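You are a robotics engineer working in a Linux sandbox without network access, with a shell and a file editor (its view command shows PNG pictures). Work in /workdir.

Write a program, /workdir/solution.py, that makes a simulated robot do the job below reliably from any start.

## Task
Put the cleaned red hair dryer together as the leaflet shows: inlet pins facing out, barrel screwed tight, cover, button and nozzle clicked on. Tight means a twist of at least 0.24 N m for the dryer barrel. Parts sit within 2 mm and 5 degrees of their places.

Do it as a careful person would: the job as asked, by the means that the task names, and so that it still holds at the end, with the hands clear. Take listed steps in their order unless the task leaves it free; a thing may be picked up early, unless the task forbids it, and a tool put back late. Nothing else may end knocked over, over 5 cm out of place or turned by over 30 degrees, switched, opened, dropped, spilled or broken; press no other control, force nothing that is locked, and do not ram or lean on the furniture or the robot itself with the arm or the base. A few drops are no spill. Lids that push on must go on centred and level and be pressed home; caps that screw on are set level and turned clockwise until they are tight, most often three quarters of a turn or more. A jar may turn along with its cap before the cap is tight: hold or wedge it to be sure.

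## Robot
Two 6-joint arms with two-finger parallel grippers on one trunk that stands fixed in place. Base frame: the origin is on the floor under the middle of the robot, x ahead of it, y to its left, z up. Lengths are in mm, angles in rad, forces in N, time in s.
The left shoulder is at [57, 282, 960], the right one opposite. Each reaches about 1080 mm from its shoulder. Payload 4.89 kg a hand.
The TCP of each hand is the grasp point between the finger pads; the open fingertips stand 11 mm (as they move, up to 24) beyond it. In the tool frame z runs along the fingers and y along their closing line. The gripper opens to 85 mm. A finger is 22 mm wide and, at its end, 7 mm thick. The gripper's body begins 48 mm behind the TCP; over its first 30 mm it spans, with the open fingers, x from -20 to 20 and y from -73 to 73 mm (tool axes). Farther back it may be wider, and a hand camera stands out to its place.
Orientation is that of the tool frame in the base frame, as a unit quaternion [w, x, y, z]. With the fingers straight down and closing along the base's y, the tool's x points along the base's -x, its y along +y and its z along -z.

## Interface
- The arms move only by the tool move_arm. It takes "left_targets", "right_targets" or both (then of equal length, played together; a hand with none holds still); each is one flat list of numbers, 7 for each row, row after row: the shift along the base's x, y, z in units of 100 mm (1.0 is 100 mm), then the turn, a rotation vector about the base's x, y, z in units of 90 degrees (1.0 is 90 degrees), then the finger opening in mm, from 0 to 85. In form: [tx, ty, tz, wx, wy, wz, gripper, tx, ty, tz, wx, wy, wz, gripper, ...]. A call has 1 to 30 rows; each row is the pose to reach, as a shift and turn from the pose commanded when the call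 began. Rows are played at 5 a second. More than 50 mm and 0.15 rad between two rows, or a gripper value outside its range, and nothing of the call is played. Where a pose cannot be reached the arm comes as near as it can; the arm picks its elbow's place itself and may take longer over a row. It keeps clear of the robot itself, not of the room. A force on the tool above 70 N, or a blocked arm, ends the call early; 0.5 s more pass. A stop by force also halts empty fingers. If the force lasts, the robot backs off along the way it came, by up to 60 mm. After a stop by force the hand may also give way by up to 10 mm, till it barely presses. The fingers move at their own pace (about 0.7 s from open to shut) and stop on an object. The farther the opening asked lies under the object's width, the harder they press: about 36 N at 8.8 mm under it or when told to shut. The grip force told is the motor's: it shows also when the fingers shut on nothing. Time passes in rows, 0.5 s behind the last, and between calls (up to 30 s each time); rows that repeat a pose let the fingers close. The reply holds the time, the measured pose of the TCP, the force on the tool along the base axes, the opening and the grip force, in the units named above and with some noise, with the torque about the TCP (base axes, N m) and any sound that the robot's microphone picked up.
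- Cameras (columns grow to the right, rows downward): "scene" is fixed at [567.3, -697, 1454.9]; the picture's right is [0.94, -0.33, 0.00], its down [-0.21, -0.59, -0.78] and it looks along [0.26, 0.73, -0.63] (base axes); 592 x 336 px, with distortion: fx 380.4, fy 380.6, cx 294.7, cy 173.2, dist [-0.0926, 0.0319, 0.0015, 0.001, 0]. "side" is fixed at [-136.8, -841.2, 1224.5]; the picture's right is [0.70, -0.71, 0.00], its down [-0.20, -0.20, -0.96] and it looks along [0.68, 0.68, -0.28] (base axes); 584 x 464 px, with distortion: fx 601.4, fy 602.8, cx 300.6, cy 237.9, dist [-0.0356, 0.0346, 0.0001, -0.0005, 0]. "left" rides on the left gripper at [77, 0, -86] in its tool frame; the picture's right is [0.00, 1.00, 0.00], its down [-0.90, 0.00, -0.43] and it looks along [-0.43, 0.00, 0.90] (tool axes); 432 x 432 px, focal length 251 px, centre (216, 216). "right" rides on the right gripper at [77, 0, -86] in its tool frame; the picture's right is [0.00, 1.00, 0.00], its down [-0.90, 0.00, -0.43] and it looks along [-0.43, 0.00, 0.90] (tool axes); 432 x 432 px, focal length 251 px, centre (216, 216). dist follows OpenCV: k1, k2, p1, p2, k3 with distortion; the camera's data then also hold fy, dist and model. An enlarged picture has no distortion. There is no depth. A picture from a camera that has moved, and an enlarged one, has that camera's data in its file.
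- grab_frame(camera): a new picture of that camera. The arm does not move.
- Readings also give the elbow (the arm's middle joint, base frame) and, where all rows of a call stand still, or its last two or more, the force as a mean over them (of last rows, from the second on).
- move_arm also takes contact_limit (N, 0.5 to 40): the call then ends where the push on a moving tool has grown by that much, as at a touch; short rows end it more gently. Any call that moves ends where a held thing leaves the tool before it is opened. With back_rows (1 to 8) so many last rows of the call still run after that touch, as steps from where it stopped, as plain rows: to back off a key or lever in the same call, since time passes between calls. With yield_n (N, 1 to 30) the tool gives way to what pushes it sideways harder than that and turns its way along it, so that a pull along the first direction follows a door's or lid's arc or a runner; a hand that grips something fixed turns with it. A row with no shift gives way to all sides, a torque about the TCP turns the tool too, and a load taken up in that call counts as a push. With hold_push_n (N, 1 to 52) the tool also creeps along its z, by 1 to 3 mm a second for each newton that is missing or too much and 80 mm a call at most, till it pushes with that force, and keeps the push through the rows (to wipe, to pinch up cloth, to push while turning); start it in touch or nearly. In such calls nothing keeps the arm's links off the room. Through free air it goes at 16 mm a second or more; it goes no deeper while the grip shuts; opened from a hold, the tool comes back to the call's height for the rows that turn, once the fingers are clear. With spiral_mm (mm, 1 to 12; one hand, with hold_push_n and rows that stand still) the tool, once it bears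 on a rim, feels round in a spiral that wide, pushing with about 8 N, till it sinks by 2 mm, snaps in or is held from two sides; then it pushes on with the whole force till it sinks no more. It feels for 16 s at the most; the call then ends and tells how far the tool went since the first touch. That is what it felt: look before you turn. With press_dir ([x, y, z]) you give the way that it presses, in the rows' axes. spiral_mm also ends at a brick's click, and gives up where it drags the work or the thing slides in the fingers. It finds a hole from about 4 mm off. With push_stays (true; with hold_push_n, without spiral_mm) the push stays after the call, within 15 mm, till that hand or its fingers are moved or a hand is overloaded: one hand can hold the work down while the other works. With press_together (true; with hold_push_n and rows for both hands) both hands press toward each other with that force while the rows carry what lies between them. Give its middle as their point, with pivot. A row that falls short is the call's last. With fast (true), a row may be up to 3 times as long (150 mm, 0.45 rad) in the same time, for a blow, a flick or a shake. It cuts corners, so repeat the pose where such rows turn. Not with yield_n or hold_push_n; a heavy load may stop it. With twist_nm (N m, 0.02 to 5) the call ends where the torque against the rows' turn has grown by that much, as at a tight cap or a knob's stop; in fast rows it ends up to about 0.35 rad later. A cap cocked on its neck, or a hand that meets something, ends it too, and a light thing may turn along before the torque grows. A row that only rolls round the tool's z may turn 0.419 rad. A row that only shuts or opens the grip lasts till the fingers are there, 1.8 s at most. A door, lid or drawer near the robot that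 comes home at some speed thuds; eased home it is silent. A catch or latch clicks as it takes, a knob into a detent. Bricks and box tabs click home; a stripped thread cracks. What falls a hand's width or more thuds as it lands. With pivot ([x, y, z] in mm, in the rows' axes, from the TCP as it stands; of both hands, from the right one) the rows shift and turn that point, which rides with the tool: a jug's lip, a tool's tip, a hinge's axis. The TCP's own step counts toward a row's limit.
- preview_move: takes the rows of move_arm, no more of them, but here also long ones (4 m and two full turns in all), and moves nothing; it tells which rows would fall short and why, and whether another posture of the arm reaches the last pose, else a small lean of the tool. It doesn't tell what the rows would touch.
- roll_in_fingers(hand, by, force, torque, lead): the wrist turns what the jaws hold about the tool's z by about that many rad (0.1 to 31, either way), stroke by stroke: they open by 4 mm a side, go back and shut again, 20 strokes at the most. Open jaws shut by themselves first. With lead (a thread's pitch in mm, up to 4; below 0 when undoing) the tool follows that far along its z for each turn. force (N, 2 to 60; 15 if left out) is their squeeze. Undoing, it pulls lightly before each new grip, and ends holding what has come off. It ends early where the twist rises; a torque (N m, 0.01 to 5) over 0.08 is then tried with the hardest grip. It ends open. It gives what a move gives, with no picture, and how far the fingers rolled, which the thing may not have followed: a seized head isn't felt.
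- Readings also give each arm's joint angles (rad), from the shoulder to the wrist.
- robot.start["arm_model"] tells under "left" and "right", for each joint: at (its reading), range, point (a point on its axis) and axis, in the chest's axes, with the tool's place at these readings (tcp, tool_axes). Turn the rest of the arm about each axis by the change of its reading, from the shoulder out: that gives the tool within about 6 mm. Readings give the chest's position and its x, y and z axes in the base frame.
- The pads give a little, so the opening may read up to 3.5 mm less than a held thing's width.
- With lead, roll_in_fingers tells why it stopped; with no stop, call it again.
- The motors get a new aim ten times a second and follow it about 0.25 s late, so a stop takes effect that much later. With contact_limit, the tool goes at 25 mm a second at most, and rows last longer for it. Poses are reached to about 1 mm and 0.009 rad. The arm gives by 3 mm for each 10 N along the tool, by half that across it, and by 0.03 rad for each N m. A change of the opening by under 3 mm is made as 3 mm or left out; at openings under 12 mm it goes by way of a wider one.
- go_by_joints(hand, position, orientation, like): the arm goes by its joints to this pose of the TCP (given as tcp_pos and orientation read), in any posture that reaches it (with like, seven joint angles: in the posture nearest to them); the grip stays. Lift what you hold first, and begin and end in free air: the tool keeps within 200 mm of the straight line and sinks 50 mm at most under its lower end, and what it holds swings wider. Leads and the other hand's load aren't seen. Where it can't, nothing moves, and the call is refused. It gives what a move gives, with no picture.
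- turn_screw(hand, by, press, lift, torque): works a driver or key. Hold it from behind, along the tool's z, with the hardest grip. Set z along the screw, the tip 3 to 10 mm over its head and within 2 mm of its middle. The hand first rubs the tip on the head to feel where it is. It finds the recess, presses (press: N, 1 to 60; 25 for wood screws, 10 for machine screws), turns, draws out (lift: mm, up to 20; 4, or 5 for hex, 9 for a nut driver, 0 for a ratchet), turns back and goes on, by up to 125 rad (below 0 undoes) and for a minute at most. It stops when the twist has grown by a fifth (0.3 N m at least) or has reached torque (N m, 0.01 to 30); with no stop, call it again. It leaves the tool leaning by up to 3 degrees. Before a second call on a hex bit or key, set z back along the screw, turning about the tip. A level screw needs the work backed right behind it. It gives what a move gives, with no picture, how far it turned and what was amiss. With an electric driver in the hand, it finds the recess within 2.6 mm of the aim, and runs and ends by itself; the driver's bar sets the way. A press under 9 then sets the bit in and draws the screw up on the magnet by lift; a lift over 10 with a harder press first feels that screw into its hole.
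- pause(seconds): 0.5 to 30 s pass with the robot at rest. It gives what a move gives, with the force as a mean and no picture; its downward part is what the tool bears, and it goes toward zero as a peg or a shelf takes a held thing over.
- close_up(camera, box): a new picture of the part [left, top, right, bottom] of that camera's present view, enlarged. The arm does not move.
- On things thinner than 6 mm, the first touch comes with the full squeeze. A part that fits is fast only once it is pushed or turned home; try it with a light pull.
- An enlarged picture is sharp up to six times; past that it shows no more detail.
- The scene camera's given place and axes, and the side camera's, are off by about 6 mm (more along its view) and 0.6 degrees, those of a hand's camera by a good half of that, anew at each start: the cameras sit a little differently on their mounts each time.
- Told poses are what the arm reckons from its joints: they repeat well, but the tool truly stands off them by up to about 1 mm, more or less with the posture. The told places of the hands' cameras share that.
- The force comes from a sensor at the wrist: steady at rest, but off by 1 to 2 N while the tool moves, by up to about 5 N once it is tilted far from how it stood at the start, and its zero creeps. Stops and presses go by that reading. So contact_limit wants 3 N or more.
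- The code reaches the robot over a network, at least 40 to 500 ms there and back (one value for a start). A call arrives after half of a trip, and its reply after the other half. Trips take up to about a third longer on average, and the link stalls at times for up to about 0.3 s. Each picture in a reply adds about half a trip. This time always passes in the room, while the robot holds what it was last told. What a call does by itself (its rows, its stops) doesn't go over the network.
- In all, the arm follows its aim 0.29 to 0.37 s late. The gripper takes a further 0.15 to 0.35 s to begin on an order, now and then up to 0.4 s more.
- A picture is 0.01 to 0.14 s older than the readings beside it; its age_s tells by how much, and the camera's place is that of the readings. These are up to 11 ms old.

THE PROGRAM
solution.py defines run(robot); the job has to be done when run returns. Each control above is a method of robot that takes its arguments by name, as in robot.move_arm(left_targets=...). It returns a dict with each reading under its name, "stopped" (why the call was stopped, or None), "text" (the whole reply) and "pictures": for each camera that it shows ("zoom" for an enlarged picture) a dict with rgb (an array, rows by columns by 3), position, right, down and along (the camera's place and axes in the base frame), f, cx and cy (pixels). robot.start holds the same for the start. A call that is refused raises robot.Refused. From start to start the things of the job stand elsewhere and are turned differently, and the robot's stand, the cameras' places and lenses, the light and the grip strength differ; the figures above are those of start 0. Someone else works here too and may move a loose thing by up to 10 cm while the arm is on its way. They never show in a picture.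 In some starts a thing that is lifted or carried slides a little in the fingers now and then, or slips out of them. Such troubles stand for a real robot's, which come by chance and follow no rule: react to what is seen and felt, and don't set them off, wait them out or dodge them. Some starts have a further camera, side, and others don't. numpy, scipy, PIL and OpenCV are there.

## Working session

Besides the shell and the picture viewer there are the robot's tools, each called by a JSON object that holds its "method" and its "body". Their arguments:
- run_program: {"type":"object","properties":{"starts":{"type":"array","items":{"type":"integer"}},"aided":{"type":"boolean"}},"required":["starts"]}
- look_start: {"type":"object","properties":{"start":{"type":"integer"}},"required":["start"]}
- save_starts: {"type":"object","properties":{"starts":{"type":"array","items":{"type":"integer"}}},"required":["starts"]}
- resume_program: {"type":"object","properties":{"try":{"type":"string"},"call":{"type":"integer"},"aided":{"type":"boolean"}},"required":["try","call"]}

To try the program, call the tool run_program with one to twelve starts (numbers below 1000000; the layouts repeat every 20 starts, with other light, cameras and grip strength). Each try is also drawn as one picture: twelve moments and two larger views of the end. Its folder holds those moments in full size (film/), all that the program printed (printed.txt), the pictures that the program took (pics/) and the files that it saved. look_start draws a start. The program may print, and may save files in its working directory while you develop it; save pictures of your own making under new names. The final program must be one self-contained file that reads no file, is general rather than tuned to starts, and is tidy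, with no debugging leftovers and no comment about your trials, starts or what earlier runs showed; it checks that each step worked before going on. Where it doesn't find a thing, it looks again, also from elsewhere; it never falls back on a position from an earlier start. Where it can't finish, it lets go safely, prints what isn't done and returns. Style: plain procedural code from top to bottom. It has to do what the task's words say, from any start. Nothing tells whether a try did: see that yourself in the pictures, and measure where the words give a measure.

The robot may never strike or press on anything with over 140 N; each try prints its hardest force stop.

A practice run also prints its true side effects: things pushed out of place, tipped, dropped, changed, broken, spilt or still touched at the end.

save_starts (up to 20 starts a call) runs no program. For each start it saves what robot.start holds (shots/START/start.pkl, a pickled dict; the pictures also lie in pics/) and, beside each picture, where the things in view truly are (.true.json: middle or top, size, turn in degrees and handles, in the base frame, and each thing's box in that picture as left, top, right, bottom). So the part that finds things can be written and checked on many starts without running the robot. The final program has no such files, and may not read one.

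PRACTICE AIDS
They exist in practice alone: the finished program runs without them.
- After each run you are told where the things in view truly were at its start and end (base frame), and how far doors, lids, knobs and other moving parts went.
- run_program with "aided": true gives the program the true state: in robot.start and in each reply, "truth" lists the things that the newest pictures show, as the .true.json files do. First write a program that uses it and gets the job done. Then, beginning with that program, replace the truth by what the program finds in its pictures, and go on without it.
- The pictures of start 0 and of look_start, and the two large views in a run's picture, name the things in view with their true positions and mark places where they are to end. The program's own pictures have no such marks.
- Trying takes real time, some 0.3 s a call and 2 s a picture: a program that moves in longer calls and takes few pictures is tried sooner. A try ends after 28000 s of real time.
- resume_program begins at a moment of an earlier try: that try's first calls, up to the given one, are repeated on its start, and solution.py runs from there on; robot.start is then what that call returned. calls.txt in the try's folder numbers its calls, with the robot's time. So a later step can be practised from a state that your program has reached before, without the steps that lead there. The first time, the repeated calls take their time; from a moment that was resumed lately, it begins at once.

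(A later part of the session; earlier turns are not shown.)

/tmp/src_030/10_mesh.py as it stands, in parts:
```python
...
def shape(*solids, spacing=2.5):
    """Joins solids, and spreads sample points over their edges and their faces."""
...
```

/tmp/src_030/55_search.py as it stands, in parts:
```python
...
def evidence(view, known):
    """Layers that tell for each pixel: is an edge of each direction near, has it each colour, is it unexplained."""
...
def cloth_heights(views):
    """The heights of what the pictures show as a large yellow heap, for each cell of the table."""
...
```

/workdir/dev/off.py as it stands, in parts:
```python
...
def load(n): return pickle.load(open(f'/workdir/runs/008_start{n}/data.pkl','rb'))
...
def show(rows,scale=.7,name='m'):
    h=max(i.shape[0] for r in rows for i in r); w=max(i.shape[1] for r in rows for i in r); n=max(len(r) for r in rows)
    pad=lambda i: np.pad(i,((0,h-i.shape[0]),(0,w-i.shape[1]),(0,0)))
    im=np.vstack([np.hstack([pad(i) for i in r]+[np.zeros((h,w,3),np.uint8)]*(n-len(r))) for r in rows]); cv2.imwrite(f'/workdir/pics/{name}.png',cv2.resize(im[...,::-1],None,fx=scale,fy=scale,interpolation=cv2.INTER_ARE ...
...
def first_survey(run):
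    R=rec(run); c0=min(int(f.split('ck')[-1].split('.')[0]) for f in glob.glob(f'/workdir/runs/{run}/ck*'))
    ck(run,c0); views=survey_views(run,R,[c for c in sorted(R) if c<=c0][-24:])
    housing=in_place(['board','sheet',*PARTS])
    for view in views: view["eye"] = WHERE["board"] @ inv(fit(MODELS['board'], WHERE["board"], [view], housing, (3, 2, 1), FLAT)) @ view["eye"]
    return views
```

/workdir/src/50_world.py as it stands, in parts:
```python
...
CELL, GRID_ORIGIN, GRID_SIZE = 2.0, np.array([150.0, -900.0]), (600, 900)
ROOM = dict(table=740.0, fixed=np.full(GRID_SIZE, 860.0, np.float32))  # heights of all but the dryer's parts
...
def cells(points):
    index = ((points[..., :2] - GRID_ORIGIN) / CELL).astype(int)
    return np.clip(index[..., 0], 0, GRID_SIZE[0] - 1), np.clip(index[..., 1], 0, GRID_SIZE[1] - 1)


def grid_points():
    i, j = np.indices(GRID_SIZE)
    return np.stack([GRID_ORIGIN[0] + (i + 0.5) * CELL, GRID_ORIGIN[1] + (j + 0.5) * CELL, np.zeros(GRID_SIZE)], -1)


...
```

View /workdir/pics/m.png

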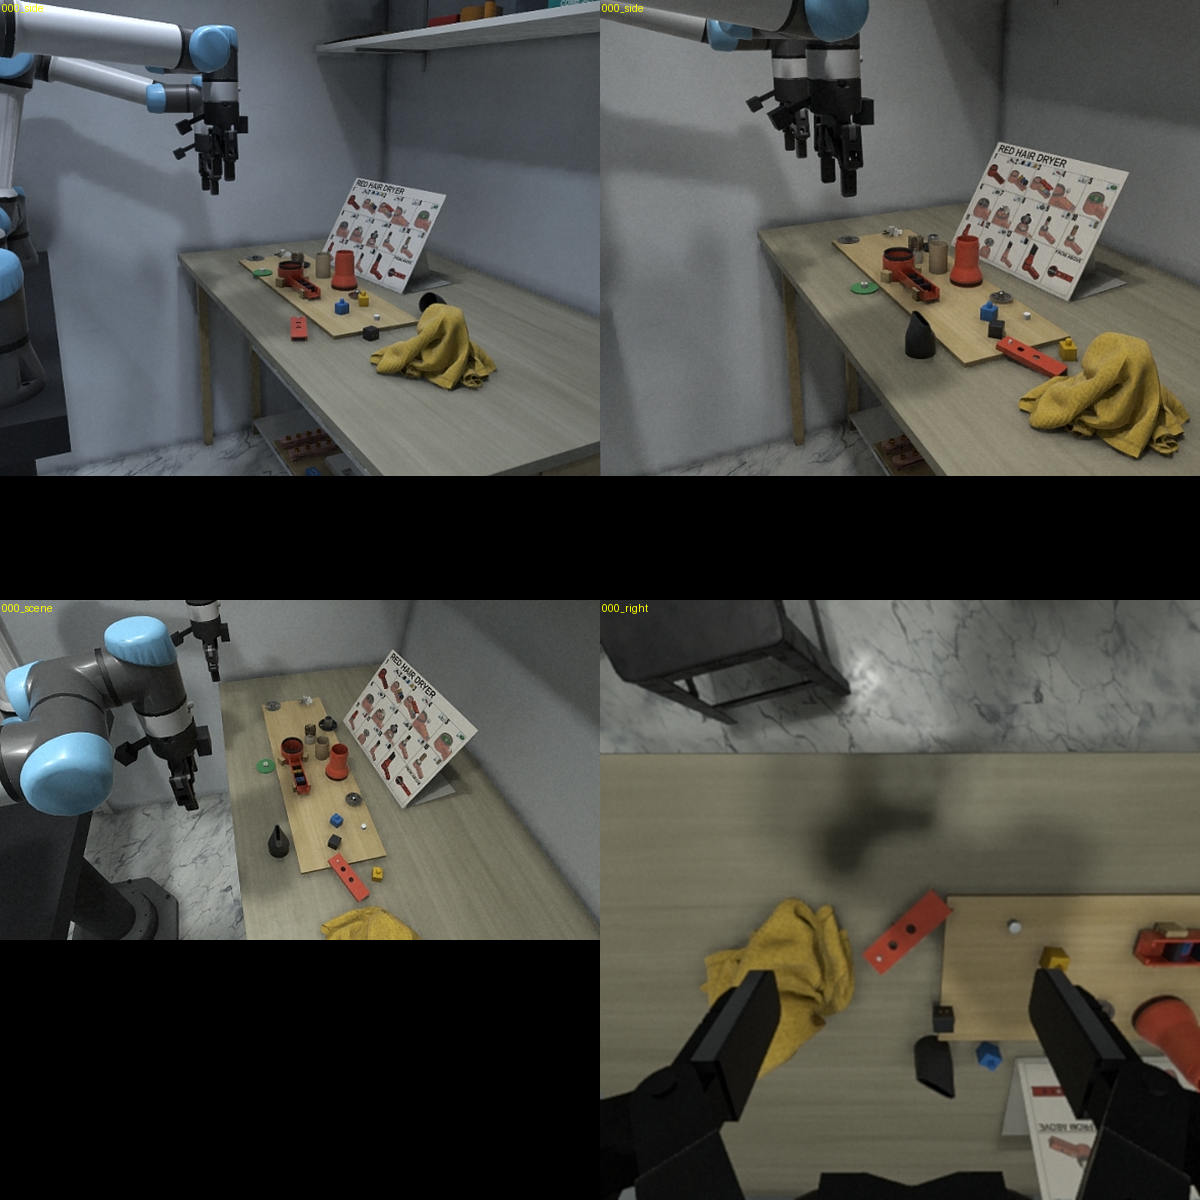

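```bash
cd /workdir; cat > /tmp/t24.py <<'E'
exec(open('dev/off.py').read())
import json
views=first_survey('033_start303')
for v in views: evidence(v,[])
H=cloth_heights(views); P=grid_points(); T=ROOM['table']
inside=cv2.distanceTransform((H>0).astype(np.uint8),cv2.DIST_L2,5)*CELL
print(inside.max(), P[np.unravel_index(inside.argmax(),inside.shape)])
rows=[]
for name,HH in (('hull',H),('1.5',np.minimum(H,T+15+1.5*inside)),('2',np.minimum(H,T+10+2*inside))):
    row=[]
    for shot,cam in (('3','side'),('2','side'),('6','side'),('7','side'),('9','side'),('13','side'),('15','side')):
        try: c=json.load(open(f'shots/{shot}/pics/000_{cam}.json'))
        except Exception: continue
        im=cv2.imread(f'shots/{shot}/pics/000_{cam}.png')[...,::-1].copy()
        m=np.zeros(im.shape[:2],np.uint8); Q=P[H>0].copy()
        for s in np.linspace(0,1,40):
            Q[:,2]=T+s*(HH[H>0]-T); q=(Q-c['position'])@np.array([c['right'],c['down'],c['along']]).T
            u,v=(q[:,:2]/q[:,2:]*c['f']+(c['cx'],c['cy'])).astype(int).T; ok=(u>0)&(u<im.shape[1])&(v>0)&(v<im.shape[0]); m[v[ok],u[ok]]=1
        m=cv2.morphologyEx(m,cv2.MORPH_CLOSE,np.ones((5,5)))
        cv2.drawContours(im,cv2.findContours(m,cv2.RETR_EXTERNAL,cv2.CHAIN_APPROX_NONE)[0],-1,(0,255,255),1)
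        y,x=np.nonzero(m); row.append(cv2.resize(im[max(0,y.min()-15):y.max()+15,x.min()-15:x.max()+15],None,fx=2,fy=2))
    rows.append(row[:3])
show(rows,1)
print(np.round(H[cells(np.array([(850,y,0) for y in range(-420,-660,-15)]))]),np.round(inside[cells(np.array([(850,y,0) for y in range(-420,-660,-15)]))]))
E
python3 /tmp/t24.py
```

```text
91.49458 [ 845. -525.    0.]
[  0. 810. 860. 870. 890. 890. 890. 890. 890. 890. 890. 870. 850. 820. 800.   0.] [ 0.  4. 18. 33. 46. 62. 76. 86. 88. 78. 68. 53. 39. 23.  9.  0.]
```

View /workdir/pics/m.png

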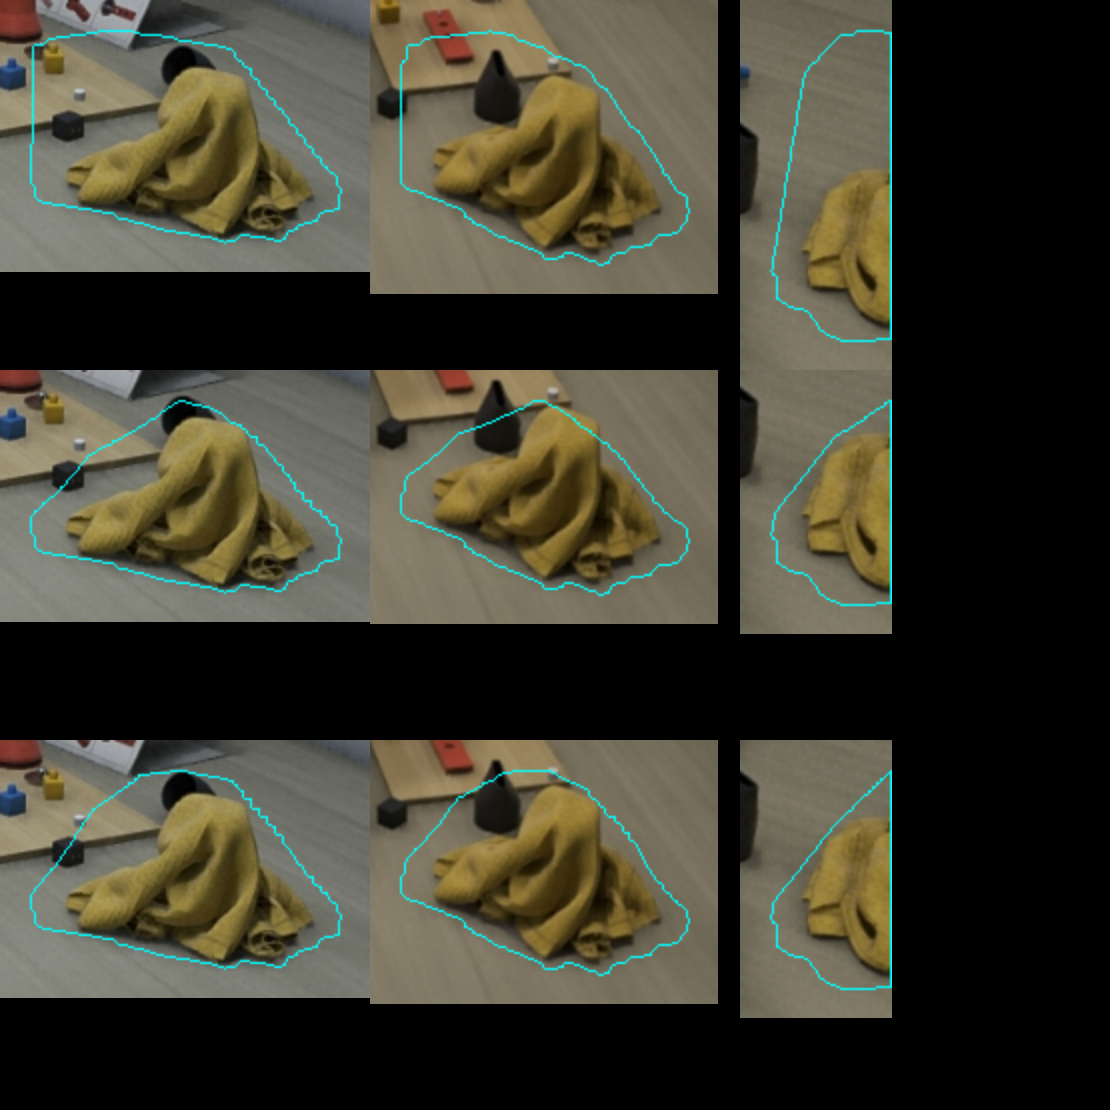

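```bash
cd /workdir && wc -l src/*.py && cat /tmp/t23.py
```

```text
    89 src/00_head.py
    82 src/10_mesh.py
   194 src/20_parts.py
   142 src/30_vision.py
   110 src/40_arm.py
   164 src/50_world.py
   306 src/55_search.py
   173 src/60_motion.py
   255 src/70_plan.py
   160 src/75_look.py
   315 src/80_handle.py
    99 src/90_main.py
  2089 total
exec(open('dev/off.py').read())
R=rec('033_start303'); ck('033_start303',552); n='dryer nozzle'
state(R[601])
print(fmt(WHERE[n]), fmt(WHERE['sheet']))
maps=relief([n]); seen=set()
for g in grasps(n):
    tool=WHERE[n]@g['pose']
    if tool[2,2]>-0.3 or abs(tool[2,1])>0.5: continue
    arm=posture('right',tool)
    if arm:
        cloud,keep=gripper_cloud(round(g['width'])); P=apply(tool,cloud)-np.outer(keep,Z); d=P[:,2]-maps[2][cells(P)]; k=d.argmin()
        print(g['width'],fmt(tool),'arm',(arm['joints'][:,2]-76-maps['arm'][cells(arm['joints'])]).min().round(),'hand',d[k].round(),cloud[k],P[k].round())
H=height_map([n]); im=cv2.applyColorMap(np.clip((H-690)*1.1,0,255).astype(np.uint8),cv2.COLORMAP_TURBO); cv2.imwrite('pics/m.png',im[::-1,::-1][:450])
```

```bash
cd /workdir && cat src/00_head.py src/50_world.py
```

```text
"""Assembles the red hair dryer in the order of its leaflet.

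Parts are found in the hand cameras by matching small edge models, stood upright where they lie or are out of
reach, measured again in the fingers, fitted by feel and checked by eye. Lengths are in mm, angles in degrees.
"""
from functools import lru_cache
from itertools import product

import cv2
import numpy as np
from scipy.spatial import cKDTree
from scipy.spatial.transform import Rotation

HANDS = ("left", "right")
X, Y, Z = np.eye(3)


# ---------------------------------------------------------------- poses (4 x 4 matrices)

def unit(v):
    v = np.asarray(v, float)
    return v / (np.linalg.norm(v, axis=-1, keepdims=True) + 1e-12)


def shift(x=0.0, y=0.0, z=0.0):
    pose = np.eye(4)
    pose[:3, 3] = x, y, z
    return pose


def spin(rotvec):
    """A turn about the origin, given as a rotation vector in rad."""
    pose = np.eye(4)
    pose[:3, :3] = cv2.Rodrigues(np.asarray(rotvec, float))[0]
    return pose


def turn(axis, degrees):
    return spin(unit(axis) * np.radians(degrees))


def about(point, motion):
    """The same motion with its centre moved to the point."""
    return shift(*point) @ motion @ shift(*-np.asarray(point, float))


def placed(pose, point):
    pose = pose.copy()
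    pose[:3, 3] = point
    return pose


def inv(pose):
    return np.linalg.inv(pose)


def apply(pose, points):
    return np.asarray(points) @ pose[:3, :3].T + pose[:3, 3]


def rotvec_between(start, end):
    return Rotation.from_matrix(end[:3, :3] @ start[:3, :3].T).as_rotvec()


def angle(a, b):
    return np.degrees(np.arccos(np.clip(unit(a) @ unit(b), -1, 1)))


def heading(v):
    return np.degrees(np.arctan2(v[1], v[0]))


def align(a, b):
    """The shortest turn that takes direction a to direction b."""
    axis = np.cross(unit(a), unit(b))
    if np.linalg.norm(axis) < 1e-6:
        axis = np.cross(a, X if abs(unit(a)[0]) < 0.9 else Y)
    return turn(axis, angle(a, b))


def levelled(pose):
    """The pose with its small tilt taken out."""
    return about(pose[:3, 3], align(pose[:3, 2], Z)) @ pose


def between(start, end, share):
    pose = spin(rotvec_between(start, end) * share) @ start
    return placed(pose, start[:3, 3] + share * (end[:3, 3] - start[:3, 3]))


# ---------------------------------------------------------------- what stands where, and ways that keep clear of it

WHERE = {}  # the poses of the board, the housing and each part that has been found and is not in a hand
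ASSEMBLED = ["housing"]
HELD = {}  # for a hand that holds a part: its name, and its pose in the tool's frame
CELL, GRID_ORIGIN, GRID_SIZE = 2.0, np.array([150.0, -900.0]), (600, 900)
ROOM = dict(table=740.0, fixed=np.full(GRID_SIZE, 860.0, np.float32))  # heights of all but the dryer's parts
MARGINS = (2, 4, 7, 12, 20)
TO_WALL, TO_TABLE_EDGE = 210.0, 140.0  # the room that is used beyond the board's left end, and in front of it


def loose_parts():
    return [name for name in WHERE if name in PARTS and name not in ASSEMBLED]


def skin_of(name, pose=None):
    return apply(WHERE[name] if pose is None else pose, MODELS[name]["skin"])


def middle_of(name, pose=None):
    corners = MODELS[name]["corners"]
    return apply(WHERE[name] if pose is None else pose, (corners.min(0) + corners.max(0)) / 2)


def cells(points):
    index = ((points[..., :2] - GRID_ORIGIN) / CELL).astype(int)
    return np.clip(index[..., 0], 0, GRID_SIZE[0] - 1), np.clip(index[..., 1], 0, GRID_SIZE[1] - 1)


def grid_points():
    i, j = np.indices(GRID_SIZE)
    return np.stack([GRID_ORIGIN[0] + (i + 0.5) * CELL, GRID_ORIGIN[1] + (j + 0.5) * CELL, np.zeros(GRID_SIZE)], -1)


def disc(radius):
    n = int(round(radius / CELL))
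    return cv2.getStructuringElement(cv2.MORPH_ELLIPSE, (2 * n + 1, 2 * n + 1))


def board_distance(points):
    """How far the points lie beyond the board's ends and its long sides; negative on the board."""
    return np.abs(apply(inv(WHERE["board"]), points)[..., :2] - BOARD_MIDDLE) - BOARD_HALF


def ground(points, grown=0.0):
    """The height of the board or the table under the points."""
    return ROOM["table"] + BOARD_THICKNESS * (board_distance(points).max(-1) < grown)


def settled(model, pose, grown=0.0):
    """The pose raised or lowered till the model rests on the board or the table."""
    points = apply(pose, np.concatenate([model["corners"], model["skin"][::6]]))
    return shift(z=np.max(ground(points, grown) - points[:, 2])) @ pose


def off_ground(model, pose):
    """How far the model floats, or is sunk if below 0, allowing for doubt about where the board ends."""
    low, high = (settled(model, pose, grown)[2, 3] for grown in (-4, 4))
    return pose[2, 3] - np.clip(pose[2, 3], low, high)


def over_housing(points, grown=5.0):
    x, y, _ = apply(inv(WHERE["housing"]), points).T
    return (np.hypot(x, y) < 37 + grown) | ((0 < x) & (x < 164 + grown) & (np.abs(y) < 18 + grown))


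def height_map(without=()):
    """The height of everything but the named parts, for each cell of the table."""
    heights = ROOM["fixed"].copy()
    for name, pose in WHERE.items():
        if name not in without:
            points = apply(pose, np.concatenate([MODELS[name]["skin"], MODELS[name]["points"]]))
            np.maximum.at(heights, cells(points), points[:, 2].astype(np.float32))
    return cv2.morphologyEx(heights, cv2.MORPH_CLOSE, np.ones((3, 3)))


def relief(without=()):
    """The height map, widened by each margin and by the arm's radius."""
    heights = height_map(without)
    maps = {margin: cv2.dilate(heights, disc(margin)) for margin in MARGINS}
    passing = cv2.dilate(maps[20], disc(34))
    return {"passing arm": passing, "arm": cv2.dilate(passing, disc(12)) + 6, **maps}


def over_loose_parts(maps):
    """The height maps filled up to the tallest loose part, since that may have been moved anywhere."""
    top = max([skin_of(name)[:, 2].max() for name in loose_parts()], default=0.0)
    return {key: np.maximum(heights, np.float32(top - 8)) for key, heights in maps.items()}


def margin_of(points, maps):
    """The widest margin that all the points keep, sideways, from things as high as they are; 0 if none."""
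    at = cells(points)
    return next((m for m in MARGINS[::-1] if np.all(points[:, 2] > maps[m][at])), 0)


def clearance(hand, tool, opening, maps, load=None, height=0.0):
    """The margin that the hand and its load keep in this pose; 0 if they would touch, or the arm can't get there."""
    arm = posture(hand, tool)
    if arm is None or np.any(arm["joints"][:, 2] - 76 < maps["arm"][cells(arm["joints"])]):
        return 0
    cloud, keep = gripper_cloud(round(opening))
    points = apply(tool, cloud) - np.outer(keep + height, Z)
    if load is not None:
        points = np.concatenate([points, apply(tool @ load[1], MODELS[load[0]]["skin"][::8]) + (2.5 - height) * Z])
    return margin_of(points, maps)


def leaning(tool):
    """Splits an orientation into a lean of the fingers from straight down, and a heading before that."""
    lean = align(-Z, tool[:3, 2])
    return rotvec_between(np.eye(4), lean), heading(-(inv(lean) @ tool)[:3, 0])


def sweep(hand, start, end, step=28.0, angle_step=7.0):
    """Poses from start to end along a straight line, rolling the way round that the wrist allows."""
    (lean0, yaw0), (lean1, yaw1) = leaning(start), leaning(end)
    yaws = []
    for pose, yaw in ((start, yaw0), (end, yaw1)):
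        middle = heading(pose[:3, 3] - shoulder(hand)) + 10 * side(hand)
        arm = posture(hand, pose)
        near = middle + arm["roll"] if arm else middle
        yaws.append(near + (yaw - near + 180) % 360 - 180)
    way = end[:3, 3] - start[:3, 3]
    amount = np.hypot(yaws[1] - yaws[0], np.degrees(np.linalg.norm(lean1 - lean0)))
    amount = max(amount, np.degrees(np.linalg.norm(rotvec_between(start, end))))
    count = int(max(np.linalg.norm(way) / step, amount * 1.15 / angle_step)) + 1
    return [placed(spin(lean0 + s * (lean1 - lean0)) @ turn(Z, yaws[0] + s * (yaws[1] - yaws[0])) @ DOWN,
                   start[:3, 3] + s * way) for s in np.arange(1, count + 1) / count]


def raised(hand, tool, height):
    """The pose with its TCP lifted to that height, drawn in toward the shoulder if the arm's reach needs it."""
    inward = unit((shoulder(hand) - tool[:3, 3]) * (1, 1, 0))
    lifted = shift(z=max(0.0, height - tool[2, 3])) @ tool
    options = [shift(*inward * d) @ lifted for d in range(0, 160, 6)]
    return next((pose for pose in options if posture(hand, pose)), lifted)


def find_way(hand, start, goal, openings, maps, load=None):
    """Poses that go up, across as low as keeps well clear, and down to the goal; or None.

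    The fingers have the first of the openings on the way up, and the second on the way down. An empty hand stays
    over all loose parts; a load is carried low, where a fall does little harm.
    """
    maps = dict(maps, arm=maps["passing arm"])
    high, lowest = maps if load else over_loose_parts(maps), min(start[2, 3], goal[2, 3])
    best, best_margin = None, 0
    for height in [lowest] + [h for h in ROOM["table"] + np.arange(50, 400, 12 if load else 20) if h > lowest]:
        up, over = raised(hand, start, height), raised(hand, goal, height)
        across = sweep(hand, up, over, 18 if load else 28)
        if any(clearance(hand, pose, opening, high, load, 16) < 12
               for pose, opening in product(across[::-1] + [up], {*openings, sum(openings) / 2})):
            continue
        margins = [max(1, clearance(hand, pose, openings[0], maps, load)) for pose in sweep(hand, start, up, 12)[1:]]
        margins += [clearance(hand, pose, openings[1], maps, load) for pose in sweep(hand, over, goal, 12)[:-1]]
        if min(margins + [4]) > best_margin:
            rise = [] if np.allclose(start, up) else sweep(hand, start, up, 20)
            descent = [] if np.allclose(goal, over) else sweep(hand, over, goal, 12)
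            best, best_margin = (rise, across, descent), min(margins + [4])
        if best_margin == 4:
            break
    return best
```

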